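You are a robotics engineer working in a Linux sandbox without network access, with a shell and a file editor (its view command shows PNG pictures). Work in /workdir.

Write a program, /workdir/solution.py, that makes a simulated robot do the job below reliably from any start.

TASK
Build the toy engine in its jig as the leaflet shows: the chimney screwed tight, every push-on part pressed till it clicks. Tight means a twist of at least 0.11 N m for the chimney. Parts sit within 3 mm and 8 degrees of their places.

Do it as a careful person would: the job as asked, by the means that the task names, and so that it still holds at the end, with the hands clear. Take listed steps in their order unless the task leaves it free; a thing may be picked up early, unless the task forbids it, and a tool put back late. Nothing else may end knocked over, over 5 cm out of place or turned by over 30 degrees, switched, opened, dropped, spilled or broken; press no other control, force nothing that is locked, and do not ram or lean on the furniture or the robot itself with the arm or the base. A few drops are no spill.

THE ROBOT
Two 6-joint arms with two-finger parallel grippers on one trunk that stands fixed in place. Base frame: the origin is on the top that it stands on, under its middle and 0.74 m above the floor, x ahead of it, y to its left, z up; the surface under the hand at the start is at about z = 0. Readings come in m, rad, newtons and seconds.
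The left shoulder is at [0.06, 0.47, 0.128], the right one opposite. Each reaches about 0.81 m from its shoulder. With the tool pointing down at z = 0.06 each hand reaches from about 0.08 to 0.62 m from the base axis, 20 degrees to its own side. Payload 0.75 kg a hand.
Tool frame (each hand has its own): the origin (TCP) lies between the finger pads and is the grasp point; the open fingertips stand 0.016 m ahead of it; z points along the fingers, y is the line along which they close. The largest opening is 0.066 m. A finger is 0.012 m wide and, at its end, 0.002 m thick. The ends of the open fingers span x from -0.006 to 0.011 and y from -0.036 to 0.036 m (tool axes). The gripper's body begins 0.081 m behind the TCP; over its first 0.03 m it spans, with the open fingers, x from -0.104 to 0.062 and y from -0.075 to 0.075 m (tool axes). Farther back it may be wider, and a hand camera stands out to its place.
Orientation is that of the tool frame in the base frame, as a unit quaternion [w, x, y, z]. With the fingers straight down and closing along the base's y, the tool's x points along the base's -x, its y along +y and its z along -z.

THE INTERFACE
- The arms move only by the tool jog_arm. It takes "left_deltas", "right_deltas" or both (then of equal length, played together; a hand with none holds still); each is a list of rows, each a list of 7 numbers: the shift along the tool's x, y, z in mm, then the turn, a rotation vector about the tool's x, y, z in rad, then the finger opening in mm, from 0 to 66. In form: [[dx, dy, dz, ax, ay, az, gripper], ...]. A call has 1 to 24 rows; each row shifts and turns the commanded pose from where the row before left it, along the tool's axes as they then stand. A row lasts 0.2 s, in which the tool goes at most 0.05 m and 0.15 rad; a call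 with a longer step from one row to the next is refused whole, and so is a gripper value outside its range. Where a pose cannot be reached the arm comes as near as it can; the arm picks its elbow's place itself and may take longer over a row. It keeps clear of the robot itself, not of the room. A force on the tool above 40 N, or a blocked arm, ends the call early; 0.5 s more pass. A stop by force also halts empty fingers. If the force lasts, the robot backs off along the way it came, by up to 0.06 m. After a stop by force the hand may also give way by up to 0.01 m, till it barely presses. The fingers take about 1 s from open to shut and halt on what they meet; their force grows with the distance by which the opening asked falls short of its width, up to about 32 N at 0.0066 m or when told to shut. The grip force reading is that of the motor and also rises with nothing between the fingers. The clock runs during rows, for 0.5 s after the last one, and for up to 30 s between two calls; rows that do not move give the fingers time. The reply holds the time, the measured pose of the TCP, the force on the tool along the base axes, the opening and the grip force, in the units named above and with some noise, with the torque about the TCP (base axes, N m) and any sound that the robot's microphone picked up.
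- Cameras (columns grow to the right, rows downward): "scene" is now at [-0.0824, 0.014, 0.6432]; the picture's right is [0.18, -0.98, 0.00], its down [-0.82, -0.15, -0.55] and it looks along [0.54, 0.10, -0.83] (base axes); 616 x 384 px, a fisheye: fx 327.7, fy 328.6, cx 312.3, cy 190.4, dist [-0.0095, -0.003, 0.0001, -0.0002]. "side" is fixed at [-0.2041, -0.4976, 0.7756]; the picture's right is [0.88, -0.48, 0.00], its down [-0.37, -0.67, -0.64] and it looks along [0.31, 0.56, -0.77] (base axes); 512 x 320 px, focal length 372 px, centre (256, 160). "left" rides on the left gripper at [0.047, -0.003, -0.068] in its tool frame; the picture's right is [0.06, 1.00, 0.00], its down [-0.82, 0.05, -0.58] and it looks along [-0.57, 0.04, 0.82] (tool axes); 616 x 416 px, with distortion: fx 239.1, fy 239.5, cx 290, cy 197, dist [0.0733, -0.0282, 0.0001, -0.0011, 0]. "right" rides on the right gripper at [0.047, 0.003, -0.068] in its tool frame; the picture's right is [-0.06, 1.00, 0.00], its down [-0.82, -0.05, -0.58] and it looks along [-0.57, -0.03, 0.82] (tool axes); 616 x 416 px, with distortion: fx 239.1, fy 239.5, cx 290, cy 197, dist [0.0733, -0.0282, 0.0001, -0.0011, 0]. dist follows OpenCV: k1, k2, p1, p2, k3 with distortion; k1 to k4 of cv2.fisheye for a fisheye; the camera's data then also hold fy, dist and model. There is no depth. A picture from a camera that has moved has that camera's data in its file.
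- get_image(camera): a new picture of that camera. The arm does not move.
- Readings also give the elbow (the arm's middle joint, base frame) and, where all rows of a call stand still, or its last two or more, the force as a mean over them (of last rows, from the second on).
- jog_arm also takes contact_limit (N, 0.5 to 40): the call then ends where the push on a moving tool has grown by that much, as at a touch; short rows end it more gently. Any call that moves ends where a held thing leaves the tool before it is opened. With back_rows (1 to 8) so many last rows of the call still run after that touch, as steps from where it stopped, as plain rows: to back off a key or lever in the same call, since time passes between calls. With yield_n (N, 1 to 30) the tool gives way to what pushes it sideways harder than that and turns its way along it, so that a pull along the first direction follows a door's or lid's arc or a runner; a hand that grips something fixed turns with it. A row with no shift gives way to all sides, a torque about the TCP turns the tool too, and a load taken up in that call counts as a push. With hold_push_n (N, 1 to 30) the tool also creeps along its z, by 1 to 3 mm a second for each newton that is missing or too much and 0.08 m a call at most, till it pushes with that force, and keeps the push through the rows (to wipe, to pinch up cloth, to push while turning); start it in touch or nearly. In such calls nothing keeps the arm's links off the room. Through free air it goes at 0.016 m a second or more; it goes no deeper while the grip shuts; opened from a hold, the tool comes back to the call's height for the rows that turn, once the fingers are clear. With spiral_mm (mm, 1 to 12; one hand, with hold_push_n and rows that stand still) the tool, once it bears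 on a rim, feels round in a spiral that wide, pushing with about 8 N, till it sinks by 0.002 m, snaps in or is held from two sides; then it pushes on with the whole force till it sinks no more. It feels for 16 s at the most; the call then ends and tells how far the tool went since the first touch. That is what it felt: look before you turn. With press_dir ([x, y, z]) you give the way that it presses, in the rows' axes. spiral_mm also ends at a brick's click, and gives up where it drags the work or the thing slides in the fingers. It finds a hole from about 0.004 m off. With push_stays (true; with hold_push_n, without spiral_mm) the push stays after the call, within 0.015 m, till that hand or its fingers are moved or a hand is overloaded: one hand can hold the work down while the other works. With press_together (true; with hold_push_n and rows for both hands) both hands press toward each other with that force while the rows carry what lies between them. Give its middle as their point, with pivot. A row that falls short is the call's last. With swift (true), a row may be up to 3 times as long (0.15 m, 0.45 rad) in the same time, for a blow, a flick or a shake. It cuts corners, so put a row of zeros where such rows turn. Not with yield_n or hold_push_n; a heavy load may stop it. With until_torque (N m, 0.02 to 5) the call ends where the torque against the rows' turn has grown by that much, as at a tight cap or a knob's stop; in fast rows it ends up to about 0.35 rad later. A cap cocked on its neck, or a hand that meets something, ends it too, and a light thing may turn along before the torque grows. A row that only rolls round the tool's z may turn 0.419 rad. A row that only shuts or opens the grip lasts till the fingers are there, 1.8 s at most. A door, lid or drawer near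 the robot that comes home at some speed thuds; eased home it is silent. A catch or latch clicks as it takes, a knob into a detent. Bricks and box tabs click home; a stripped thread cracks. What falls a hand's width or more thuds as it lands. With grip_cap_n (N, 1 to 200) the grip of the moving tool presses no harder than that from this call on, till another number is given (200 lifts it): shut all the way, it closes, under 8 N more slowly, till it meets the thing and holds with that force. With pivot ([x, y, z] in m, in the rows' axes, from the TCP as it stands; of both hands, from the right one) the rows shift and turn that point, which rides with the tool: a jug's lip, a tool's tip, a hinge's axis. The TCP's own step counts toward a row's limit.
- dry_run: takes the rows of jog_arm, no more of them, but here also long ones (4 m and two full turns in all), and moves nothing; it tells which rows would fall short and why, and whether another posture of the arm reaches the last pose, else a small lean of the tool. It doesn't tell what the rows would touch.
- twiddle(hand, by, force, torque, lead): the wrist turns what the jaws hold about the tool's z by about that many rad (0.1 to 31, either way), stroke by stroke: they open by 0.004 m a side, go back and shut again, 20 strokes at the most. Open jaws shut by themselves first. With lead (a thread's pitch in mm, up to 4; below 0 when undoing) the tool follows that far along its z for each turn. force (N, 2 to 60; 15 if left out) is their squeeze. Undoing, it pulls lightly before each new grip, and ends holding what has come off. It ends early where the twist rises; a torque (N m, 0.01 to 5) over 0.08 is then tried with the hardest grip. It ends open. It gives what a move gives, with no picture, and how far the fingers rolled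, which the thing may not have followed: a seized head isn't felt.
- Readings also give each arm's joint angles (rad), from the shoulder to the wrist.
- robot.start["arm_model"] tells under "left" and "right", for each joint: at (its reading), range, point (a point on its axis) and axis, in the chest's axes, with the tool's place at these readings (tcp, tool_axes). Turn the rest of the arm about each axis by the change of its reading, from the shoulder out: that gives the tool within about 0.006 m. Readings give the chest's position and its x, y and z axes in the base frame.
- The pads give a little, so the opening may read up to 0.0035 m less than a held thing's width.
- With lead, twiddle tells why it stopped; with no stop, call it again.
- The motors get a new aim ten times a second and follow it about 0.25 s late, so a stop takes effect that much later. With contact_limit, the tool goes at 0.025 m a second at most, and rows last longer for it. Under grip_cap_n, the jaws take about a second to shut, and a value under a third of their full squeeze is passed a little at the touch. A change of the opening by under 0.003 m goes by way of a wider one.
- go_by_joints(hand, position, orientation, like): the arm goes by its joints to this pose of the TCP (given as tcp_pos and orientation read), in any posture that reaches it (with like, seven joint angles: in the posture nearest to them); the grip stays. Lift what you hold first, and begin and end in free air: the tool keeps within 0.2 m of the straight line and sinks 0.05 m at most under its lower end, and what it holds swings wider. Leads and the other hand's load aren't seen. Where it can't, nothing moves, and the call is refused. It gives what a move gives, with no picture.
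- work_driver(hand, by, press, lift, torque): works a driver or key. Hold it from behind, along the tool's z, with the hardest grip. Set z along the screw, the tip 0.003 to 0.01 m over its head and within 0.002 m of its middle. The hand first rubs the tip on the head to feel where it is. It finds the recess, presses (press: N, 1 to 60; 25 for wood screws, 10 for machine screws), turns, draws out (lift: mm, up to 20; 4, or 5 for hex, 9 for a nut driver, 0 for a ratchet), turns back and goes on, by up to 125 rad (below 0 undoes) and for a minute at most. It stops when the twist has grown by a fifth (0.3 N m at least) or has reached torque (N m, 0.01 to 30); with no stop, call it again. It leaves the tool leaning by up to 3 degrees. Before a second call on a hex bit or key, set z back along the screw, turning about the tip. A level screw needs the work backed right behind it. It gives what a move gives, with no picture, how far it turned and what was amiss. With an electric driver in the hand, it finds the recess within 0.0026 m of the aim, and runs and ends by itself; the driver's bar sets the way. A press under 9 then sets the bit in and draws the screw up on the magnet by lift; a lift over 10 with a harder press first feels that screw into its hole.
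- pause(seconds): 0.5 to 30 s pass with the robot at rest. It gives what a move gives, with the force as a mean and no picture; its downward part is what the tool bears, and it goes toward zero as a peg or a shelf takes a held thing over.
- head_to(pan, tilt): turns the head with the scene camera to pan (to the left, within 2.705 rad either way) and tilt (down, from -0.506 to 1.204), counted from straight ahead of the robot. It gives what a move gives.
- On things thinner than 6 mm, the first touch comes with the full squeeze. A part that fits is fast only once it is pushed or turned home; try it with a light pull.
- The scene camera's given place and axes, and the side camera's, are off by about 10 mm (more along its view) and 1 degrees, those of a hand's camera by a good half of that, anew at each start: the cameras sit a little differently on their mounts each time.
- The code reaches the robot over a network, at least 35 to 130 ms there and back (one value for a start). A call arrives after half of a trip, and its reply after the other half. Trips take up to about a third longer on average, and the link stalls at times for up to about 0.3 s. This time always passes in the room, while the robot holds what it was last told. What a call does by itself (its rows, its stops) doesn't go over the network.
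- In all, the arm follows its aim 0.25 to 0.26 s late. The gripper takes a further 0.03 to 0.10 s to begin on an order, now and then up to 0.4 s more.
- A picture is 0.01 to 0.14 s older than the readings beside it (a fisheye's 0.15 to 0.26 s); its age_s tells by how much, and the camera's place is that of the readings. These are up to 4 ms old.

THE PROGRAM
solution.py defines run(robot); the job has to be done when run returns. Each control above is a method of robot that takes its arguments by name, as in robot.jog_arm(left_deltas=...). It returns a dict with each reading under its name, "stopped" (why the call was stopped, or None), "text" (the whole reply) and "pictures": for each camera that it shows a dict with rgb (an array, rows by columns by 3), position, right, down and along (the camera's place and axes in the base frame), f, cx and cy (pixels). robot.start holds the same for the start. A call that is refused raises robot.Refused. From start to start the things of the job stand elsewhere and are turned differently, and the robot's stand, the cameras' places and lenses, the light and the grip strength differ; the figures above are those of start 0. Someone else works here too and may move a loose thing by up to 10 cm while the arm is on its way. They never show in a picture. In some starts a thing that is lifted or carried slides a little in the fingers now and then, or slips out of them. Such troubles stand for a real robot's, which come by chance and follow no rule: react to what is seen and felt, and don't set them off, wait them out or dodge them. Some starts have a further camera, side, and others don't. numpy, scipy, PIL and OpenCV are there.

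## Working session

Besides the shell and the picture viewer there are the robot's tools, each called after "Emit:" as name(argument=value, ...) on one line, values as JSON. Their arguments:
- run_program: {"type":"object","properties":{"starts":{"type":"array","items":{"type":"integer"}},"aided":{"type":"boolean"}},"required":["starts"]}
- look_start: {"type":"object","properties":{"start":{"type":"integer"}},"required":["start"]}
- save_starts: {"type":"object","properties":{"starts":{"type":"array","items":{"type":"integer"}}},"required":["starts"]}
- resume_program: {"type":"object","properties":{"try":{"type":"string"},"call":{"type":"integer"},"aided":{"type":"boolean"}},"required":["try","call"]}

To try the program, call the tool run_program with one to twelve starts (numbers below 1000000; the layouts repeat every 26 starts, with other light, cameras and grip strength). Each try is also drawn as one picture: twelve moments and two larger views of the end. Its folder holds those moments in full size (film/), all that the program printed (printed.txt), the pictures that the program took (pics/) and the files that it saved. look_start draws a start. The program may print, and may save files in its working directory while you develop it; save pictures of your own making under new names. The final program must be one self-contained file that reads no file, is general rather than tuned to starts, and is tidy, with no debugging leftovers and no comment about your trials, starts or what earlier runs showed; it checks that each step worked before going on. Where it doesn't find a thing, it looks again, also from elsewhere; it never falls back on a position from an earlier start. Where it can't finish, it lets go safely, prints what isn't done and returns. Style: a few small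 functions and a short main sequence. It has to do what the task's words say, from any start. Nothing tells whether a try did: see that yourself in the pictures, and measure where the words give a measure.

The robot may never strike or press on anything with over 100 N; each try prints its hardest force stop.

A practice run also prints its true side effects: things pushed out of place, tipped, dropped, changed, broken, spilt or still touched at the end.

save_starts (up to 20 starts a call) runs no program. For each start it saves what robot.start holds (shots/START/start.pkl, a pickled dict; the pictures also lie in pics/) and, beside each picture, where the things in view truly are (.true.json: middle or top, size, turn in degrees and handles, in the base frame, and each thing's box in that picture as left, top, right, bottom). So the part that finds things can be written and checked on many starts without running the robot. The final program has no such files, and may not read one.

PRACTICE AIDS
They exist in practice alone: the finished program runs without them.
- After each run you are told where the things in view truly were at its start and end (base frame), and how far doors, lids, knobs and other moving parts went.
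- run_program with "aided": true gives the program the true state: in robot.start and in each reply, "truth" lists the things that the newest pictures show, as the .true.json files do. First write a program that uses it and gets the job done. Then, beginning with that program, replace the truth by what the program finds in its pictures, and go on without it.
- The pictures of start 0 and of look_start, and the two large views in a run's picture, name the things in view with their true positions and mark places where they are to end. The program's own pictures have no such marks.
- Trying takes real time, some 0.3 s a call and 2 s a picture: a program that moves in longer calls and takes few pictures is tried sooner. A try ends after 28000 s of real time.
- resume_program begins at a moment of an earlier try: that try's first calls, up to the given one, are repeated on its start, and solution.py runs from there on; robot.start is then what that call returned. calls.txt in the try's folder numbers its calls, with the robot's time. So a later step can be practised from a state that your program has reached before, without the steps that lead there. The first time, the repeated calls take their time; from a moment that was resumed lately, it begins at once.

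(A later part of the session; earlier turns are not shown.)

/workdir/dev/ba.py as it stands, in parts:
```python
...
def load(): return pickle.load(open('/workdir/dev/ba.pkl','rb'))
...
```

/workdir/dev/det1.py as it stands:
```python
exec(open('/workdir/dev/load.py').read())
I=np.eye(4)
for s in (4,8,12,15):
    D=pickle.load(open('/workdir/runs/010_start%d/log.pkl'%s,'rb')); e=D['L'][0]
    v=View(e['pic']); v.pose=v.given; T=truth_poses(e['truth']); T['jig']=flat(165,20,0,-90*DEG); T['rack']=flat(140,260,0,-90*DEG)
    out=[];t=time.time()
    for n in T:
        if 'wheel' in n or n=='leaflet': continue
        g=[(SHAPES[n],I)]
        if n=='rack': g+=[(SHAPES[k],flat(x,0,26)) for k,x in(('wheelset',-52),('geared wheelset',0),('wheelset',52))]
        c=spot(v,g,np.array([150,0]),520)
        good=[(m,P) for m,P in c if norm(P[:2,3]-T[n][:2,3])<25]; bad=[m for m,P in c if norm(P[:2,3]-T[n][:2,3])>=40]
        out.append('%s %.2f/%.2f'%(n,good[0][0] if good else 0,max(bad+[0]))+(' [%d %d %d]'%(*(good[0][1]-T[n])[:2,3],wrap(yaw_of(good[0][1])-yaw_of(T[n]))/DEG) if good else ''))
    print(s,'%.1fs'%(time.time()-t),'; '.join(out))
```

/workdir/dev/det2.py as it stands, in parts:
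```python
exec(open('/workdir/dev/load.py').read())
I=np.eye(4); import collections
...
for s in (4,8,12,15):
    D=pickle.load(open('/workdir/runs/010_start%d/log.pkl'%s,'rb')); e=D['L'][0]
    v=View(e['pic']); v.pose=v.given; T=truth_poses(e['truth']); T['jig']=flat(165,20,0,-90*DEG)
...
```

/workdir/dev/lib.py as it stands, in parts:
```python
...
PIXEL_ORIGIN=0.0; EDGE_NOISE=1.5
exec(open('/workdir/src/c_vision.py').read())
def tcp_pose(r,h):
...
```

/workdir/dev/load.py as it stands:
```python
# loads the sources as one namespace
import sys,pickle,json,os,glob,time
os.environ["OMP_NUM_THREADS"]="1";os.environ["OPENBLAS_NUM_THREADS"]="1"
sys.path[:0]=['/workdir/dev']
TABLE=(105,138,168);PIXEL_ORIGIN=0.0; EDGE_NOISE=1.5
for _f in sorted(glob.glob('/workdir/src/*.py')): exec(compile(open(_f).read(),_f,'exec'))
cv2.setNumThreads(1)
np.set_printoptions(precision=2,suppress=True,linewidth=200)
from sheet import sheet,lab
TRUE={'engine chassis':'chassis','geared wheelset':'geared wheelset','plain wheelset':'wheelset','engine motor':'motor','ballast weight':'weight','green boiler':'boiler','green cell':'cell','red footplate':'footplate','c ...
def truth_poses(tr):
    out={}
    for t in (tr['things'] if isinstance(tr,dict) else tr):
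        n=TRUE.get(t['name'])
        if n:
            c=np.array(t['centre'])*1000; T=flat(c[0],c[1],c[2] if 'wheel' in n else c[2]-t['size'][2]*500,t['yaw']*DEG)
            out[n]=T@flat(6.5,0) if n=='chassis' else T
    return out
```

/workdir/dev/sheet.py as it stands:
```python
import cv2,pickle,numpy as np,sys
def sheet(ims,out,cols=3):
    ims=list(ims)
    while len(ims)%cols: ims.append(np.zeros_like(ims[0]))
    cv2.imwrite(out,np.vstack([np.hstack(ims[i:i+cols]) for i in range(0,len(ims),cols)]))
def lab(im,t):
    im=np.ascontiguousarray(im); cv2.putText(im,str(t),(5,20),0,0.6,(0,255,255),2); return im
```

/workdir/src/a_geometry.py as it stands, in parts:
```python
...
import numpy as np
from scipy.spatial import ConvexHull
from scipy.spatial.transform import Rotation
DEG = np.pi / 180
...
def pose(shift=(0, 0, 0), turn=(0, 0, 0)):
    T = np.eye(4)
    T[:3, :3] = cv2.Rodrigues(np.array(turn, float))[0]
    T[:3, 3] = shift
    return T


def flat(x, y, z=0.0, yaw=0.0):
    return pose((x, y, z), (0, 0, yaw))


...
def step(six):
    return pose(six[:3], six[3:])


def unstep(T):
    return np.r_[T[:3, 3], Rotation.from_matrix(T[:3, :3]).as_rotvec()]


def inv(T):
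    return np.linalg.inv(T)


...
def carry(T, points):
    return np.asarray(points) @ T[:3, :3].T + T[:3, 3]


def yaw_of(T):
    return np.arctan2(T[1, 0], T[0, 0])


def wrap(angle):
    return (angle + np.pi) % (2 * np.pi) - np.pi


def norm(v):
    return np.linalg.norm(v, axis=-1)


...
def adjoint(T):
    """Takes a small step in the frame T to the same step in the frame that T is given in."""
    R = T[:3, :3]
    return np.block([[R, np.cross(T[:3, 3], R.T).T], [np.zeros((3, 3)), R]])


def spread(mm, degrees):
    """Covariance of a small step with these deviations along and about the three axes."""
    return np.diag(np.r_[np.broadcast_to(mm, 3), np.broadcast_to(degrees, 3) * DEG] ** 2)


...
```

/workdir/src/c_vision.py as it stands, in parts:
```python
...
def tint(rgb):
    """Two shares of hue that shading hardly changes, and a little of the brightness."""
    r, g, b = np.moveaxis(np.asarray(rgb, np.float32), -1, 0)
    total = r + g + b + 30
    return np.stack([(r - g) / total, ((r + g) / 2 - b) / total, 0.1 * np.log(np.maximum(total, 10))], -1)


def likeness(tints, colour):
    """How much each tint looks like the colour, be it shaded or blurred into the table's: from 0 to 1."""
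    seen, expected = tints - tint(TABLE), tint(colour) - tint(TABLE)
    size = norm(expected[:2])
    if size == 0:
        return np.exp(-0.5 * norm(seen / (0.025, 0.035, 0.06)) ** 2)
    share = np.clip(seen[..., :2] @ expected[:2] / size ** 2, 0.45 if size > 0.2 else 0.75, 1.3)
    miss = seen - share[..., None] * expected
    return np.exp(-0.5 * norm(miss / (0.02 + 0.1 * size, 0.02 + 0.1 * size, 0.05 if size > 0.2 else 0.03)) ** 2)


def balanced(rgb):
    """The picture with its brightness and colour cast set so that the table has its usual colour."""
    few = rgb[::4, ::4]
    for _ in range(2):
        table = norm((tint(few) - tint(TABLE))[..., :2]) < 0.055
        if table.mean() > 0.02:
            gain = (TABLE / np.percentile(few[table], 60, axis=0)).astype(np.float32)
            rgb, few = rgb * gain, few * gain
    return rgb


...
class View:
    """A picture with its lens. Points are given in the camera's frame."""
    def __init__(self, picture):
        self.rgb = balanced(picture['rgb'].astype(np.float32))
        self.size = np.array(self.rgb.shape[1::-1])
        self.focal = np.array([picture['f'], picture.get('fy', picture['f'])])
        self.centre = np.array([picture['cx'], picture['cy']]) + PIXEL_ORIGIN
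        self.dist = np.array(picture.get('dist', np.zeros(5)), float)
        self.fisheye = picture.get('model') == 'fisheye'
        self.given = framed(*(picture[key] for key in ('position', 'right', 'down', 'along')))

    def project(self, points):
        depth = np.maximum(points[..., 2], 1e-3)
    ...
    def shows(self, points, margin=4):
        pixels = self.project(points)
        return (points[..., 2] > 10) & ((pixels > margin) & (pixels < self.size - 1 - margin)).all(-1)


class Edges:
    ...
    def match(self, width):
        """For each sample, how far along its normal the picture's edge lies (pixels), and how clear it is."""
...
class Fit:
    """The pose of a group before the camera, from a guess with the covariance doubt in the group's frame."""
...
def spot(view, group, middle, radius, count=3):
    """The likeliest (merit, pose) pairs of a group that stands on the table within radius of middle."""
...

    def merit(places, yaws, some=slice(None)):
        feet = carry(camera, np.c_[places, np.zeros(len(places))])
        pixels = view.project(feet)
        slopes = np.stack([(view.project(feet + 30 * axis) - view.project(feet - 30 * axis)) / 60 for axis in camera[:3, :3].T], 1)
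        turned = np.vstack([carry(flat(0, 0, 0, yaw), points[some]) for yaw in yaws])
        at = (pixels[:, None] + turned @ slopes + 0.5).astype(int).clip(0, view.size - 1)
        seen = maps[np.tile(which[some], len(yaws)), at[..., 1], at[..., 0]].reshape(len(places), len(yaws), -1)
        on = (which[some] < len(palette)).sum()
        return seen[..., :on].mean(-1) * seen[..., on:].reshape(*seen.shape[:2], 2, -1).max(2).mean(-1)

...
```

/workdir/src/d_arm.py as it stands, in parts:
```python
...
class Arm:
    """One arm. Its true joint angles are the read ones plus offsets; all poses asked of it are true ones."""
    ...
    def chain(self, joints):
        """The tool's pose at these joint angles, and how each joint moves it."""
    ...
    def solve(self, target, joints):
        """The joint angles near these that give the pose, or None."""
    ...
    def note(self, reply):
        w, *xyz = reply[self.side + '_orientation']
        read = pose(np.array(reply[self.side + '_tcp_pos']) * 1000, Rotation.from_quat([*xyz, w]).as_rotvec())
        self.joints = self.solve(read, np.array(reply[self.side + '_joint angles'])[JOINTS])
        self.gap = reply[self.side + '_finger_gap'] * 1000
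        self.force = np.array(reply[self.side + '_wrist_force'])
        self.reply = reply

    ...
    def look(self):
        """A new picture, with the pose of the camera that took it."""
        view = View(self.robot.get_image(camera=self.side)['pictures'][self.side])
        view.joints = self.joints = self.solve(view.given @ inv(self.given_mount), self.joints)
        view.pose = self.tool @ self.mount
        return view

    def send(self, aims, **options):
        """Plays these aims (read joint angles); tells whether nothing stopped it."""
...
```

View /workdir/pics/t.png

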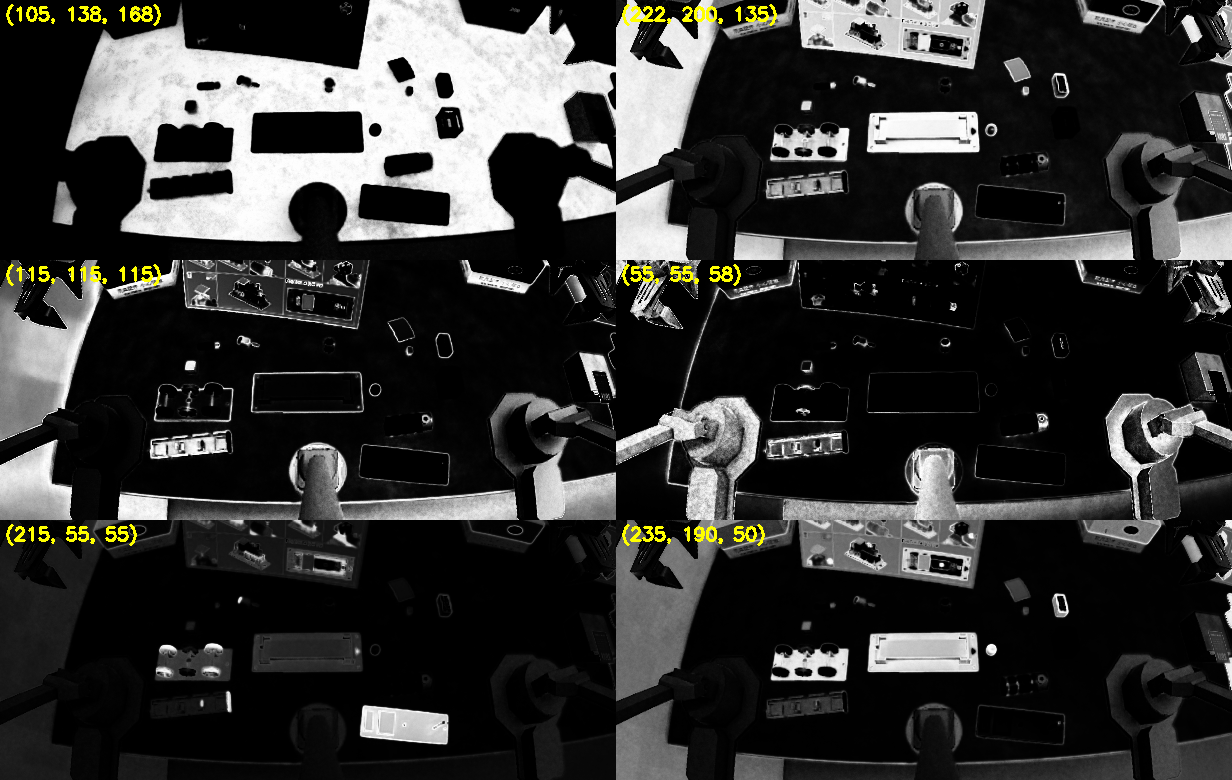

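```bash
cd /workdir && python - <<'E'
s=open('src/c_vision.py').read()
a=s.index("def likeness(tints"); b=s.index("def balanced")
s=s[:a]+'''def likeness(tints, colour):
    """How much each tint looks like the colour, be it shaded or blurred into the table's: from 0 to 1."""
    seen, expected = (tints - tint(TABLE)) * (1, 1, 1.5), (tint(colour) - tint(TABLE)) * (1, 1, 1.5)
    size = norm(expected)
    if size == 0:
        return np.exp(-0.5 * norm(seen / (0.025, 0.035, 0.07)) ** 2)
    share = np.clip(seen @ expected / size ** 2, np.clip(0.85 - 0.65 * size, 0.45, 1), 1.4)[..., None]
    slack = 0.02 + 0.12 * share * size
    return np.exp(-0.5 * norm((seen - share * expected) / (slack * (1, 1, 1.2))) ** 2)


'''+s[b:]
a=s.index("    def merit(places")
s=s[:a]+'''    def merit(tries):
        feet = carry(camera, tries * (1, 1, 0))
        ahead, left, up = ((view.project(feet + 30 * axis) - view.project(feet - 30 * axis)) / 60 for axis in camera[:3, :3].T)
        cos, sin = np.cos(tries[:, 2:]), np.sin(tries[:, 2:])
        pixels = view.project(feet)[:, None] + points @ np.stack([cos * ahead + sin * left, cos * left - sin * ahead, up], 1)
        columns, rows = (pixels + 0.5).astype(int).clip(0, view.size - 1).T
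        seen = maps[which[:, None], rows, columns]
        return seen[:len(top)].mean(0) * np.maximum(*np.split(seen[len(top):], 2)).mean(0)

    def leaders(tries, count):
        merits, best = merit(tries), []
        for _ in range(count):
            best.append(merits.argmax())
            merits[norm(tries[:, :2] - tries[best[-1], :2]) < 10 + 0.4 * size] = -1
        return tries[best]

    random, size = np.random.default_rng(0), norm(rim[:, :2]).max()
    tries = random.uniform(-1, 1, (int(radius ** 2), 3)) * (radius, radius, np.pi) + (*middle[:2], 0)
    centres = carry(camera, tries * (1, 1, 0) + np.median(top[:, 2]) * Z)
    columns, rows = view.project(centres).astype(int).clip(0, view.size - 1).T
    window = int(2.5 * size * view.focal[0] / view.pose[2, 3])
    likely = (cv2.blur(maps[:-1].max(0), (5, 5)) > 0.3) & (cv2.blur(maps[-1], (window, window)) > 0.25)
    tries = tries[view.shows(centres) & likely[rows, columns]][:6000]
    if not len(tries):
        return []
    for stride in (0.2, 0.12, 0.07, 0.04, 0.02):
        tries = leaders(tries, 12)
        jitter = random.standard_normal((60, 1, 3)) * stride * (size + 5, size + 5, 2)
        jitter[::4, :, 2] += np.pi / 2 * random.integers(1, 4, (15, 1))
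        tries = np.vstack([tries, *(tries + jitter)])
    tries = leaders(tries, count)
    return [(worth, flat(x, y, 0, yaw)) for worth, (x, y, yaw) in zip(merit(tries), tries)]
'''
open('src/c_vision.py','w').write(s)
s=open('dev/det1.py').read()
s=s.replace("<25]","<38]")
open('dev/det1.py','w').write(s)
E
python dev/det1.py
```

```text
4 5.4s chassis 0.38/0.33 [2 -7 178]; motor 0.73/0.38 [1 -4 -1]; weight 0.86/0.66 [3 -6 0]; boiler 0.48/0.23 [-6 -6 -1]; cell 0.49/0.36 [3 -4 -8]; footplate 0.39/0.41 [-5 21 0]; chimney 0.00/0.50; dome 0.85/0.41 [-3 -4 105]; headlamp 0.91/0.71 [-2 -3 -13]; cab 0.63/0.00 [-9 3 -91]; roof 0.90/0.00 [-1 -6 1]; bunker 0.29/0.32 [-11 -5 178]; jig 0.74/0.47 [-1 -9 0]; rack 0.36/0.30 [0 -8 178]
8 4.5s chassis 0.41/0.33 [1 -10 -178]; motor 0.76/0.40 [0 -5 -4]; weight 0.83/0.81 [1 -5 13]; boiler 0.48/0.25 [1 -3 3]; cell 0.00/0.35; footplate 0.58/0.45 [3 0 1]; chimney 0.61/0.49 [1 -2 -153]; dome 0.85/0.47 [1 -2 104]; headlamp 0.91/0.65 [0 -2 -17]; cab 0.58/0.00 [-10 5 -7]; roof 0.74/0.38 [3 -4 -179]; bunker 0.32/0.27 [-9 1 -179]; jig 0.71/0.49 [1 -9 0]; rack 0.37/0.32 [-1 -11 1]
12 4.8s chassis 0.47/0.37 [14 5 0]; motor 0.53/0.40 [23 14 -5]; weight 0.00/0.80; boiler 0.42/0.25 [14 -1 0]; cell 0.50/0.36 [24 18 -5]; footplate 0.41/0.42 [10 28 -2]; chimney 0.75/0.51 [22 1 77]; dome 0.85/0.46 [20 0 -32]; headlamp 0.84/0.60 [20 1 -78]; cab 0.62/0.00 [6 5 175]; roof 0.76/0.38 [26 0 -2]; bunker 0.00/0.37; jig 0.44/0.36 [9 15 -7]; rack 0.00/0.32
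15 4.6s chassis 0.30/0.35 [14 -33 176]; motor 0.70/0.47 [26 -1 -3]; weight 0.80/0.80 [22 2 8]; boiler 0.43/0.25 [20 -20 -3]; cell 0.66/0.33 [23 0 0]; footplate 0.44/0.43 [21 8 0]; chimney 0.53/0.51 [27 -8 -69]; dome 0.91/0.42 [22 -13 -10]; headlamp 0.86/0.69 [27 -16 0]; cab 0.52/0.29 [13 -10 -178]; roof 0.76/0.40 [33 -18 -177]; bunker 0.25/0.28 [19 -24 177]; jig 0.51/0.43 [21 3 179]; rack 0.27/0.30 [12 -6 -179]
```

```bash
cd /workdir && cat > src/e_calibration.py <<'E'


# ---------------------------------------------------------------- calibration

def alone(name, T=np.eye(4)):
    return [(SHAPES[name], T)]


def fingers(gap_mm, T=np.eye(4)):
    return alone('finger', T @ flat(0, gap_mm / 2)) + alone('other finger', T @ flat(0, -gap_mm / 2))


def seen_from(view, things):
    """Things given in the base frame, and the fingers of a hand's camera, as they lie before the camera."""
    return [(shape, inv(view.pose) @ T) for shape, T in things] + view.fingers


def tool_doubt(view, T, mm, degrees):
    """What an error of the camera's pose by this much does to a thing at T, in the thing's frame."""
    A = adjoint(inv(T) @ view.pose)
    return A @ spread(mm, degrees) @ A.T


def calibrate(arms, jig, sightings):
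    """Sets the arms' joint offsets and camera mounts that explain the sightings best; gives the jig's pose."""
    usual = np.r_[30, 30, 1, 0.002, 0.002, 0.1, np.tile(np.r_[[2.5 * DEG] * 6, [5] * 3, [0.8 * DEG] * 3], len(arms))]

    def misses(guess):
        found = [guess]
        for arm, own in zip(arms, (guess * usual)[6:].reshape(-1, 12)):
            arm.offsets, arm.mount = own[:6], arm.given_mount @ step(own[6:])
        for arm, joints, seen, doubt in sightings:
            tool = np.eye(4) if joints is None else inv(jig @ step((guess * usual)[:6])) @ arm.chain(joints + arm.offsets)[0]
            found.append(np.linalg.solve(np.linalg.cholesky(doubt), unstep(inv(tool @ arm.mount @ seen))))
        return np.concatenate(found)

    best = least_squares(misses, np.zeros(len(usual)), loss='soft_l1', f_scale=2, ftol=1e-4).x
    misses(best)
    return jig @ step((best * usual)[:6])
E
sed -i 's/^from scipy.spatial import ConvexHull/from scipy.optimize import least_squares\nfrom scipy.spatial import ConvexHull/' src/a_geometry.py
python - <<'E'
s=open('/workdir/src/d_arm.py').read()
s=s.replace('''        view.pose = self.tool @ self.mount
''','''        view.pose, view.fingers = self.tool @ self.mount, fingers(self.gap, inv(self.mount))
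''')
open('/workdir/src/d_arm.py','w').write(s)
s=open('/workdir/src/c_vision.py').read()
s=s.replace('''('position', 'right', 'down', 'along')))
''','''('position', 'right', 'down', 'along')))
        self.pose, self.fingers = self.given, []
''')
open('/workdir/src/c_vision.py','w').write(s)
E
cat >> dev/load.py <<'E'
def overlay(view,edges_list,s=2,crop=None,gamma=1):
    im=(255*(view.rgb.clip(0,255)/255)**gamma).astype(np.uint8)[:,:,::-1]
    im=cv2.resize(im,None,fx=s,fy=s,interpolation=cv2.INTER_CUBIC)
    for e in edges_list:
        if len(e.points)==0: continue
        off,cl=e.match(1.0)
        for p,o,c in zip(e.pixels,off,cl):
            col=(0,255,0) if abs(o)<.8 and c>.3 else (255,0,255)
            q=((p+.5)*s-.5).round().astype(int); cv2.rectangle(im,tuple(q),tuple(q+(s>2.5)),col,-1)
    if crop is not None: x0,x1,y0,y1=(np.array(crop)*s).astype(int); im=im[y0:y1,x0:x1]
    return im
def six(T): u=unstep(T); return np.r_[u[:3],u[3:]/DEG].round(2)
class Fake:
    def __init__(s,start): s.start=start
    def get_image(s,camera): return {'pictures':{camera:s.pic}}
def replay(arm,e):
    arm.note(e['read']); arm.robot.pic=e['pic']; return arm.look()
E
cat > dev/cal1.py <<'E'
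exec(open('/workdir/dev/load.py').read())
for s in (4,8,12,15):
    D=pickle.load(open('/workdir/runs/010_start%d/log.pkl'%s,'rb')); R=Fake(D['start']); A={h:Arm(R,h) for h in('left','right')}
    t=time.time(); v=View(D['L'][0]['pic']); jig=spot(v,alone('jig'),np.array([150,0]),400)[0][1]
    if abs(wrap(yaw_of(jig)+90*DEG))>1.5: jig=jig@flat(0,0,0,np.pi)
    S=[];Q=[];V=[]
    for h,a in A.items():
        n=0
        for e in D['L']:
            if e['hand']!=h or e['tag']!='jig': continue
            v=replay(a,e); V.append((a,e))
            guess=jig
            if n==0:
                guess=spot(v,alone('jig'),jig[:3,3],70)[0][1]
                if abs(wrap(yaw_of(guess)-yaw_of(jig)))>1.5: guess=guess@flat(0,0,0,np.pi)
                doubt=spread([8,8,12],[3,3,4])
            else: doubt=tool_doubt(v,jig,5,2 if n<3 else 1)
            f=Fit(v,alone('jig'),inv(v.pose)@guess,doubt,v.fingers); Q.append(round(float(f.quality),2))
            if f.quality>.4:
                n+=1;S.append((a,v.joints,f.pose,f.doubt*2+tool_doubt(v,jig,.7,.15))); jig=calibrate(list(A.values()),jig,S)
    print(s,'%.1fs'%(time.time()-t),Q,six(jig))
    for h,a in A.items(): print('  ',h,a.offsets/DEG,six(inv(a.given_mount)@a.mount))
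    for a,e in V:
        v=replay(a,e); f=Fit(v,fingers(a.gap),inv(a.mount),tool_doubt(v,a.tool,2,.3)); 
        if s==4: print('    fing',a.side,a.gap,'%.2f'%f.quality,six(a.mount@f.pose),np.sqrt(np.diag(f.doubt))[:3])
        S.append((a,None,f.pose,f.doubt*4+spread(.3,.1)))
    jig=calibrate(list(A.values()),jig,S); print('   jig',six(jig))
    for h,a in A.items(): print('  ',h,a.offsets/DEG,six(inv(a.given_mount)@a.mount))
    print('   res',np.std([six(inv(jig)@a.chain(j+a.offsets)[0]@a.mount@p) for a,j,p,d in S if j is not None],axis=0))
E
python dev/cal1.py
```

```text
4 56.8s [0.79, 0.83, 0.81, 0.75, 0.77, 0.82, 0.82, 0.82, 0.55, 0.58, 0.76, 0.71, 0.77, 0.86, 0.85, 0.85] [156.85  20.9    0.76   0.24  -0.13 -90.43]
   left [ 1.15 -0.13 -0.18 -2.49  2.08  2.69] [-2.97 -1.79  4.21  0.45  0.03 -0.21]
   right [ 0.1   0.15 -0.24  0.13  1.28  1.51] [ 9.61  1.41 -4.35 -0.08 -0.15 -0.1 ]
    fing left 66.0 0.66 [-0.79  0.14  0.55 -0.15  0.02  0.01] [0.09 0.1  0.22]
    fing left 66.0 0.68 [-0.79  0.1   0.49 -0.15  0.01 -0.05] [0.1  0.1  0.23]
    fing left 40.2 0.53 [-0.07  0.06 -1.5   0.08  0.05 -0.  ] [0.15 0.13 0.38]
    fing left 10.1 0.46 [-0.74  0.35  0.35 -0.    0.04  0.07] [0.17 0.09 0.37]
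    fing left 10.1 0.46 [-0.74  0.35  0.35 -0.    0.04  0.07] [0.18 0.09 0.39]
    fing left 29.9 0.48 [-0.64  0.29  0.25  0.04  0.1   0.05] [0.17 0.13 0.41]
    fing left 49.9 0.62 [-0.34  0.15 -0.7   0.09  0.06  0.04] [0.15 0.13 0.4 ]
    fing left 66.10000000000001 0.67 [-0.82  0.09  0.53 -0.12  0.04 -0.04] [0.11 0.11 0.3 ]
    fing right 66.19999999999999 0.51 [ 0.27  3.53  2.04  0.03  0.25 -0.27] [0.09 0.14 0.12]
    fing right 66.19999999999999 0.42 [ 0.44  3.76  1.45 -0.01  0.24 -0.21] [0.11 0.13 0.19]
    fing right 40.300000000000004 0.50 [ 0.81  3.63  0.68 -0.14  0.13 -0.16] [0.12 0.11 0.27]
    fing right 10.0 0.19 [-0.2   1.16  0.66 -0.01  0.06 -0.05] [0.19 0.24 0.21]
    fing right 10.0 0.18 [-0.18  1.15  0.66 -0.01  0.05 -0.04] [0.2  0.24 0.21]
    fing right 29.9 0.46 [ 0.76  2.59  2.27 -0.18  0.14 -0.21] [0.12 0.13 0.15]
    fing right 50.0 0.55 [ 1.14  4.15 -0.46  0.    0.28 -0.09] [0.15 0.13 0.37]
    fing right 66.0 0.53 [ 0.32  3.48  1.99  0.05  0.26 -0.29] [0.09 0.13 0.12]
   jig [157.33  21.21   0.63   0.23  -0.1  -90.26]
   left [ 1.07 -0.02 -0.29 -2.48  2.13  2.71] [-3.26 -2.28  3.71  0.41  0.09 -0.26]
   right [ 0.31  0.37 -0.31  0.27  1.44  1.08] [ 7.15  2.46 -5.05 -0.25 -0.51  0.17]
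   res [11.27  0.33  0.62  0.19  0.22  0.1 ]
8 62.7s [0.77, 0.8, 0.76, 0.75, 0.74, 0.8, 0.8, 0.81, 0.49, 0.5, 0.66, 0.7, 0.73, 0.69, 0.85, 0.86] [162.99  17.85  -0.41   0.28  -0.05 -90.29]
   left [-0.49 -0.18  0.03  1.52  0.5   3.4 ] [-1.88 -3.28  4.15 -0.51  0.4  -0.03]
   right [-0.01 -0.2  -1.29  0.72  1.2   1.09] [-4.5  -0.31 -2.69  0.78 -0.51 -0.11]
   jig [163.12  17.51  -0.43   0.32  -0.05 -90.16]
   left [-0.55 -0.27  0.21  1.52  0.47  3.63] [-2.4  -2.11  4.92 -0.52  0.37  0.17]
   right [-0.01  0.2  -1.28  0.73  1.33  1.  ] [-4.42  2.35 -4.68  0.46 -0.57 -0.22]
   res [25.17  0.55  1.1   0.32  0.88  0.25]
12 51.5s [0.88, 0.81, 0.84, 0.86, 0.88, 0.86, 0.9, 0.89, 0.82, 0.82, 0.85, 0.8, 0.81, 0.81, 0.85, 0.84] [160.87  21.21   0.36  -0.06   0.04 -90.3 ]
   left [ 1.39  0.44 -0.2  -3.18  0.44  3.5 ] [ 4.13  0.68  5.37  0.19  0.05 -0.44]
   right [-0.32 -0.36  0.25  0.89  0.92  0.65] [ 1.45  0.87  4.54 -0.12 -0.26 -0.13]
   jig [161.22  21.43   0.53  -0.09   0.04 -90.17]
   left [ 1.34  0.4  -0.2  -3.13  0.47  3.67] [ 4.16  0.41  5.39  0.2   0.04 -0.32]
   right [-0.38 -0.22  0.2   0.83  0.89  0.21] [ 1.79  1.95  3.96 -0.09 -0.28  0.16]
   res [0.39 0.25 0.36 0.12 0.13 0.06]
15 50.2s [0.8, 0.72, 0.79, 0.77, 0.78, 0.82, 0.84, 0.85, 0.91, 0.87, 0.88, 0.86, 0.86, 0.87, 0.9, 0.91] [161.19  20.     0.27   0.19   0.   -89.69]
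   left [-0.11 -0.31 -0.26  0.13  1.79 -3.97] [-4.8   1.05 -3.45 -0.15 -0.56  0.13]
   right [ 0.62  0.23 -0.09 -1.06  0.38 -0.89] [ 0.04 -1.78 -3.13 -0.08 -0.42 -0.41]
   jig [161.39  20.16   0.66   0.16   0.02 -89.5 ]
   left [-0.29 -0.38 -0.15  0.13  1.78 -4.09] [-6.    1.94 -3.27 -0.15 -0.49  0.02]
   right [ 0.63  0.28 -0.08 -1.06  0.42 -1.33] [-0.36 -0.78 -3.4  -0.12 -0.52 -0.16]
   res [0.3  0.33 0.42 0.15 0.09 0.04]
```

```bash
cd /workdir && python - <<'E'
s=open('src/e_calibration.py').read()
a=s.index("def calibrate(")
s=s[:a]+'''def calibrate(arms, jig, sightings):
    """Sets the arms' joint offsets and camera mounts that explain the sightings best; gives the jig's pose.

    A sighting is an arm, its read joint angles (None for its own fingers), a fitted pose and that pose's doubt.
    """
    usual = np.r_[30, 30, 1, 0.002, 0.002, 0.1, np.tile(np.r_[JOINT_ERRORS, [5] * 3, [0.6 * DEG] * 3], len(arms))]
    errors = np.zeros(len(usual))
    for round_ in range(8):
        rows, misses = [np.diag(1 / usual)], [errors / usual]
        for arm, joints, seen, doubt in sightings:
            own, slopes = 6 + 12 * arms.index(arm), np.zeros((6, len(usual)))
            T = arm.given_mount @ step(errors[own + 6:own + 12]) @ seen
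            slopes[:, own + 6:own + 12] = adjoint(inv(seen))
            if joints is not None:
                tool, by_joint = arm.chain(joints + errors[own:own + 6])
                slopes[:, :6] = -np.eye(6)
                slopes[:, own:own + 6] = adjoint(inv(T) @ pose(turn=-unstep(tool)[3:])) @ by_joint
                T = inv(jig @ step(errors[:6])) @ tool @ T
            scale = inv(np.linalg.cholesky(doubt))
            if round_ > 2:
                scale /= np.sqrt(1 + (norm(scale @ unstep(T)) / 4) ** 2)
            rows.append(scale @ slopes)
            misses.append(scale @ unstep(T))
        errors -= np.linalg.lstsq(np.vstack(rows), np.concatenate(misses), rcond=None)[0]
    for arm, own in zip(arms, errors[6:].reshape(-1, 12)):
        arm.offsets, arm.mount = own[:6], arm.given_mount @ step(own[6:])
    return jig @ step(errors[:6])
'''
s=s.replace("def alone(","JOINT_ERRORS = np.array([0.7, 0.5, 0.7, 2, 2, 2.5]) * DEG\n\n\ndef alone(")
open('src/e_calibration.py','w').write(s)
s=open('src/a_geometry.py').read().replace("from scipy.optimize import least_squares\n","")
open('src/a_geometry.py','w').write(s)
s=open('dev/cal1.py').read()
s=s.replace("(4,8,12,15)","(12,15)").replace("jig=calibrate(list(A.values()),jig,S)","jig=calibrate(list(A.values()),jig0,S)").replace("    S=[];","    jig0=jig;ims=[];S=[];")
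s=s.replace("        if s==4: print","        ims.append(overlay(v,[f.edges],2,(130,490,110,330),.5))\n        if s==12: print")
s+="sheet([ims[i] for i in (0,2,3,8,13,14)],'/workdir/pics/t.png',2)\n"
open('dev/cal1.py','w').write(s)
E
python dev/cal1.py
```

```text
12 8.9s [0.88, 0.8, 0.86, 0.86, 0.88, 0.86, 0.9, 0.89, 0.82, 0.82, 0.84, 0.8, 0.8, 0.81, 0.85, 0.84] [162.22  21.49   0.16  -0.02   0.   -90.19]
   left [ 1.21  0.36 -0.1  -3.18  0.37  3.55] [ 4.09  0.65  5.75  0.23 -0.02 -0.32]
   right [-0.41 -0.25  0.13  0.83  0.92  0.48] [ 1.11  0.96  4.46 -0.12 -0.21 -0.13]
    fing left 65.60000000000001 0.62 [-0.24 -0.11 -0.09  0.09  0.04 -0.03] [0.09 0.1  0.26]
    fing left 65.60000000000001 0.71 [-0.29 -0.07  0.03  0.12  0.05 -0.01] [0.09 0.09 0.21]
    fing left 40.300000000000004 0.54 [-0.2  -0.39 -0.49  0.08  0.02 -0.1 ] [0.13 0.13 0.34]
    fing left 9.9 0.47 [-0.66 -0.36  0.87  0.06  0.    0.  ] [0.27 0.12 0.64]
    fing left 9.9 0.46 [-0.39 -0.4   0.21  0.03  0.01 -0.08] [0.22 0.13 0.52]
    fing left 29.9 0.46 [-0.46 -0.34  0.44  0.1   0.03 -0.04] [0.2  0.11 0.52]
    fing left 50.2 0.59 [-0.17 -0.08 -0.57 -0.   -0.06  0.01] [0.13 0.1  0.36]
    fing left 66.0 0.71 [-0.46 -0.16  0.34  0.08  0.   -0.04] [0.09 0.09 0.22]
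    fing right 65.9 0.74 [ 0.3  -0.57  1.67  0.3   0.05 -0.27] [0.09 0.08 0.26]
    fing right 65.9 0.69 [ 0.24 -0.5   1.88  0.31  0.03 -0.21] [0.1  0.08 0.2 ]
    fing right 39.9 0.46 [ 1.26 -0.45 -1.09  0.06  0.   -0.24] [0.15 0.12 0.35]
    fing right 10.0 0.50 [ 0.46 -0.67  1.22  0.08  0.   -0.15] [0.15 0.13 0.35]
    fing right 10.0 0.49 [ 0.44 -0.68  1.25  0.08  0.01 -0.14] [0.15 0.13 0.35]
    fing right 30.3 0.46 [ 0.51 -0.51  0.92  0.08  0.04 -0.13] [0.13 0.11 0.33]
    fing right 49.7 0.62 [ 1.26 -0.4  -1.05  0.06  0.03 -0.27] [0.12 0.12 0.31]
    fing right 65.9 0.74 [ 0.28 -0.54  1.76  0.3   0.1  -0.26] [0.09 0.08 0.21]
   jig [162.33  21.62   0.33  -0.05  -0.   -90.14]
   left [ 1.21  0.36 -0.14 -3.15  0.42  3.64] [ 4.32  0.38  5.57  0.2  -0.02 -0.27]
   right [-0.48 -0.1   0.08  0.78  0.9   0.12] [ 1.8   1.96  3.79 -0.12 -0.27  0.15]
   res [0.4  0.27 0.42 0.1  0.13 0.06]
15 7.5s [0.8, 0.73, 0.8, 0.78, 0.78, 0.82, 0.84, 0.85, 0.91, 0.86, 0.89, 0.86, 0.86, 0.88, 0.9, 0.91] [161.26  19.83   0.02   0.04   0.03 -89.7 ]
   left [-0.14 -0.29 -0.24  0.16  1.75 -4.14] [-4.65  0.82 -3.49 -0.21 -0.53 -0.01]
   right [ 0.57  0.22 -0.04 -1.01  0.36 -0.97] [-0.05 -1.55 -2.92 -0.   -0.38 -0.34]
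   jig [161.28  19.92   0.43   0.02   0.03 -89.49]
   left [-0.3  -0.34 -0.15  0.16  1.75 -4.11] [-5.99  1.86 -3.33 -0.22 -0.5   0.  ]
   right [ 0.61  0.24 -0.01 -1.03  0.37 -1.32] [-0.54 -0.65 -3.18 -0.02 -0.43 -0.16]
   res [0.32 0.35 0.4  0.17 0.1  0.04]
```

View /workdir/pics/t.png

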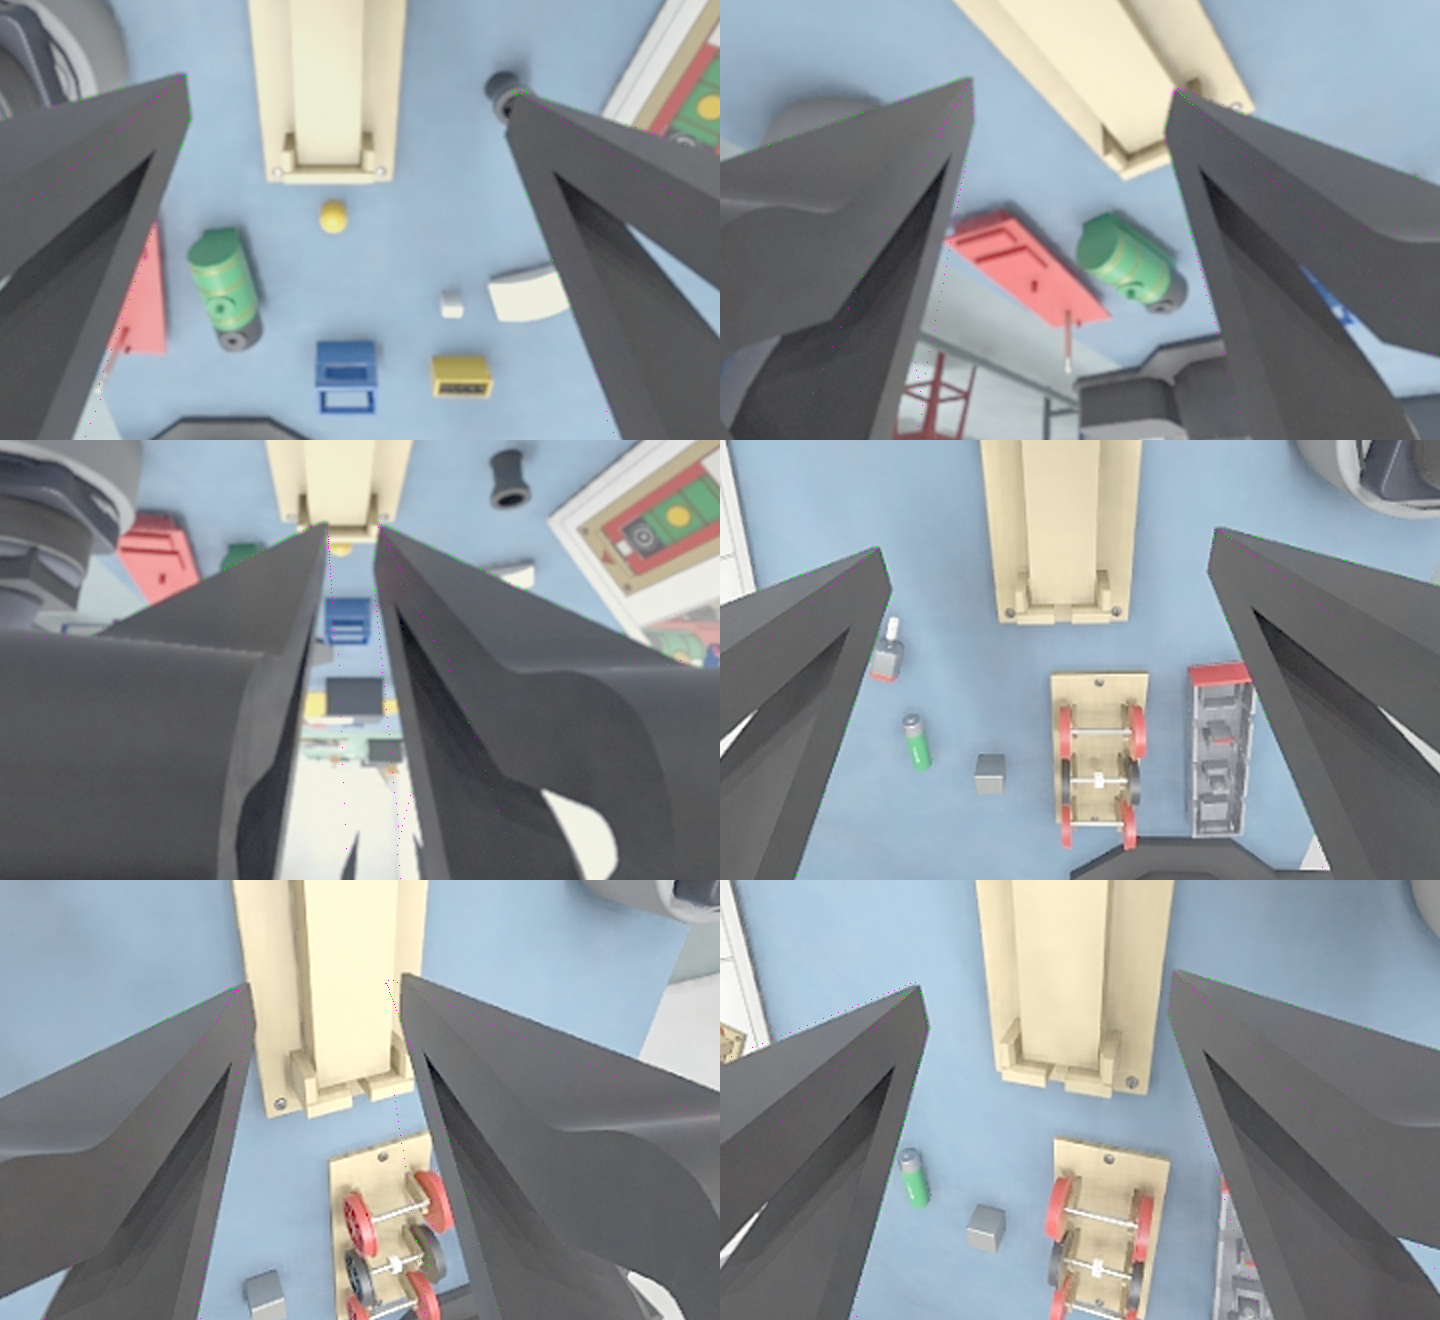

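```bash
cd /workdir
cat > solution.py <<'E'
exec(open('/workdir/dev/load.py').read())
def run(robot):
    L=[]; f=open('log.txt','w')
    A={h:Arm(robot,h) for h in('left','right')}
    def snap(h,tag,who='right'):
        r=robot.get_image(camera=h); L.append(dict(hand=h,tag=tag,pic=r['pictures'][h],truth=r.get('truth'),tool=A[who].tool,gap=A[who].gap))
    park=lambda sg:flat(230,430*sg,260,-sg*90*DEG)@FINGERS_DOWN
    for h,sg in(('left',1),('right',-1)):
        a=A[h]; a.go(flat(230,a.tool[1,3],290)@FINGERS_DOWN,park(sg))
    l,r=A['left'],A['right']
    robot.head_to(pan=0,tilt=.85); snap('scene','leaflet')
    T=flat(190,330,230,-90*DEG)@pose(turn=-Y*55*DEG)@FINGERS_DOWN
    print(l.go(T),file=f)
    for yaw,g in((90,66),(90,15),(0,15),(0,66)):
        r.opening=g; print(r.go(flat(190,-100,130,yaw*DEG)@FINGERS_DOWN),file=f); r.send([r.aim]*4); snap('left','grip'); snap('scene','grip')
    l.go(park(1))
    # how near the pole may the hand come
    for yaw in (90,60,120):
      for x in (0,40,80,110):
        r.go(flat(200,-250,150,90*DEG)@FINGERS_DOWN) if yaw==90 and x==0 else 0
        P=[r.chain(r.aim)[0],flat(x,-260,100,yaw*DEG)@FINGERS_DOWN]+[flat(x,y,30,yaw*DEG)@FINGERS_DOWN for y in range(-220,-10,10)]
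        d=robot.dry_run(right_deltas=[[*unstep(inv(a)@b).tolist(),66] for a,b in zip(P,P[1:])]); print(yaw,x,d['text'][:420],file=f)
    pickle.dump(dict(L=L,start={k:v for k,v in robot.start.items()}),open('log.pkl','wb'))
E
```

```text
(no output)
```

Emit:
run_program(starts=[5], aided=true)

```text
start 5: the program ran to its end; ended at 34 s after 35 calls; force stops 0; side effects: none; picture: runs/011_start5/film.png
truly, at the start (base frame, m): engine chassis middle [-0.003, 0.283, 0.012], turned -92.0 degrees; geared wheelset middle [0.14, 0.26, 0.026], turned -90.0 degrees; plain wheelset middle [0.14, 0.312, 0.026], turned -90.0 degrees; plain wheelset middle [0.14, 0.208, 0.026], turned -90.0 degrees; engine motor middle [0.292, 0.061, 0.008], turned -56.0 degrees; ballast weight middle [0.195, 0.203, 0.011], turned -89.0 degrees; green boiler middle [0.169, -0.166, 0.025], turned -87.0 degrees; green cell middle [0.274, 0.255, 0.007], turned -100.0 degrees; red footplate middle [-0.001, -0.239, 0.035], turned -95.0 degrees; chimney middle [0.323, -0.055, 0.015], turned -75.0 degrees; yellow dome middle [0.249, -0.199, 0.009], turned -52.0 degrees; headlamp middle [0.267, -0.143, 0.009], turned -83.0 degrees; blue cab middle [0.116, -0.259, 0.022], turned -102.0 degrees; cab roof middle [0.329, -0.128, 0.007], turned -107.0 degrees; coal bunker middle [0.304, -0.23, 0.012], turned -92.0 degrees; engine leaflet middle [0.497, 0.085, 0.133], turned -89.0 degrees
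truly, at the end (base frame, m): engine chassis middle [-0.003, 0.283, 0.012], turned -92.0 degrees; geared wheelset middle [0.14, 0.26, 0.026], turned -90.0 degrees; plain wheelset middle [0.14, 0.312, 0.026], turned -90.0 degrees; plain wheelset middle [0.14, 0.208, 0.026], turned -90.0 degrees; engine motor middle [0.292, 0.061, 0.008], turned -56.0 degrees; ballast weight middle [0.195, 0.203, 0.011], turned -89.0 degrees; green boiler middle [0.169, -0.166, 0.025], turned -87.0 degrees; green cell middle [0.274, 0.255, 0.007], turned -100.0 degrees; red footplate middle [-0.001, -0.239, 0.035], turned -95.0 degrees; chimney middle [0.323, -0.055, 0.015], turned -75.0 degrees; yellow dome middle [0.249, -0.199, 0.009], turned -52.0 degrees; headlamp middle [0.267, -0.143, 0.009], turned -83.0 degrees; blue cab middle [0.116, -0.259, 0.022], turned -102.0 degrees; cab roof middle [0.329, -0.128, 0.007], turned -107.0 degrees; coal bunker middle [0.304, -0.23, 0.012], turned -92.0 degrees; small parts carton middle [0.545, 0.48, 0.065], turned -84.0 degrees
```

```bash
cd /workdir && cut -c1-330 runs/011_start5/log.txt; python - <<'E'
exec(open('/workdir/dev/load.py').read())
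D=pickle.load(open('/workdir/runs/011_start5/log.pkl','rb')); ims=[]
for e in D['L'][1:]:
    v=View(e['pic']); im=overlay(v,[],1,None,.55).copy(); C=inv(v.given)@e['tool']
    for z in(-81,-111):
        P=v.project(carry(C,[(-104,-75,z),(62,-75,z),(62,75,z),(-104,75,z)])); cv2.polylines(im,[P.round().astype(np.int32)],True,(0,255,0),1)
    c=v.project(carry(C,[0,0,-80.])).astype(int); x0=np.clip(c[0]-110,0,616-220);y0=np.clip(c[1]-130,0,384-240)
    ims.append(cv2.resize(im[y0:y0+240,x0:x0+220],None,fx=1.6,fy=1.6,interpolation=cv2.INTER_CUBIC))
sheet(ims[0::2]+ims[1::2],'/workdir/pics/t.png',4)
E
```

```text
True
True
True
True
True
90 0 right hand would fall short: row 11, 12, 13, 14, 15, 16, 17, 18, 19, 20, 21, 22 (row 11: the arm would meet the robot's body; short by 0.004 m and 0.0 rad; no clear posture reaches the last pose from here)
90 40 right hand would fall short: row 18, 19, 20, 21, 22 (row 18: the arm would meet the robot's body; short by 0.008 m and 0.0 rad; no clear posture reaches the last pose from here)
90 80 right hand would fall short: row 19, 20, 21, 22 (row 19: the arm would meet the robot's body; short by 0.006 m and 0.0 rad; no clear posture reaches the last pose from here)
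90 110 every row is in reach
60 0 right hand would fall short: row 17, 18, 19, 20, 21, 22 (row 17: the arm would meet the robot's body; short by 0.009 m and 0.0 rad; no clear posture reaches the last pose from here)
60 40 right hand would fall short: row 16, 17, 18, 19, 20, 21, 22 (row 16: the arm would meet the robot's body; short by 0.01 m and 0.0 rad; no clear posture reaches the last pose from here)
60 80 right hand would fall short: row 18, 19, 20, 21, 22 (row 18: the arm would meet the robot's body; short by 0.005 m and 0.0 rad; no clear posture reaches the last pose from here)
60 110 every row is in reach
120 0 right hand would fall short: row 13, 14, 15, 16, 17, 18, 19, 20, 21, 22 (row 13: the arm would meet the robot's body; short by 0.012 m and 0.0 rad; no clear posture reaches the last pose from here)
120 40 right hand would fall short: row 13, 14, 15, 16, 17, 18, 19, 20, 21, 22 (row 13: the arm would meet the robot's body; short by 0.011 m and 0.0 rad; no clear posture reaches the last pose from here)
120 80 right hand would fall short: row 22 (row 22: the arm would meet the robot's body; short by 0.013 m and 0.0 rad; no clear posture reaches the last pose from here; it does with the tool turned by [-0.262, 0.454, 0.0] rad about the base axes)
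120 110 every row is in reach
```

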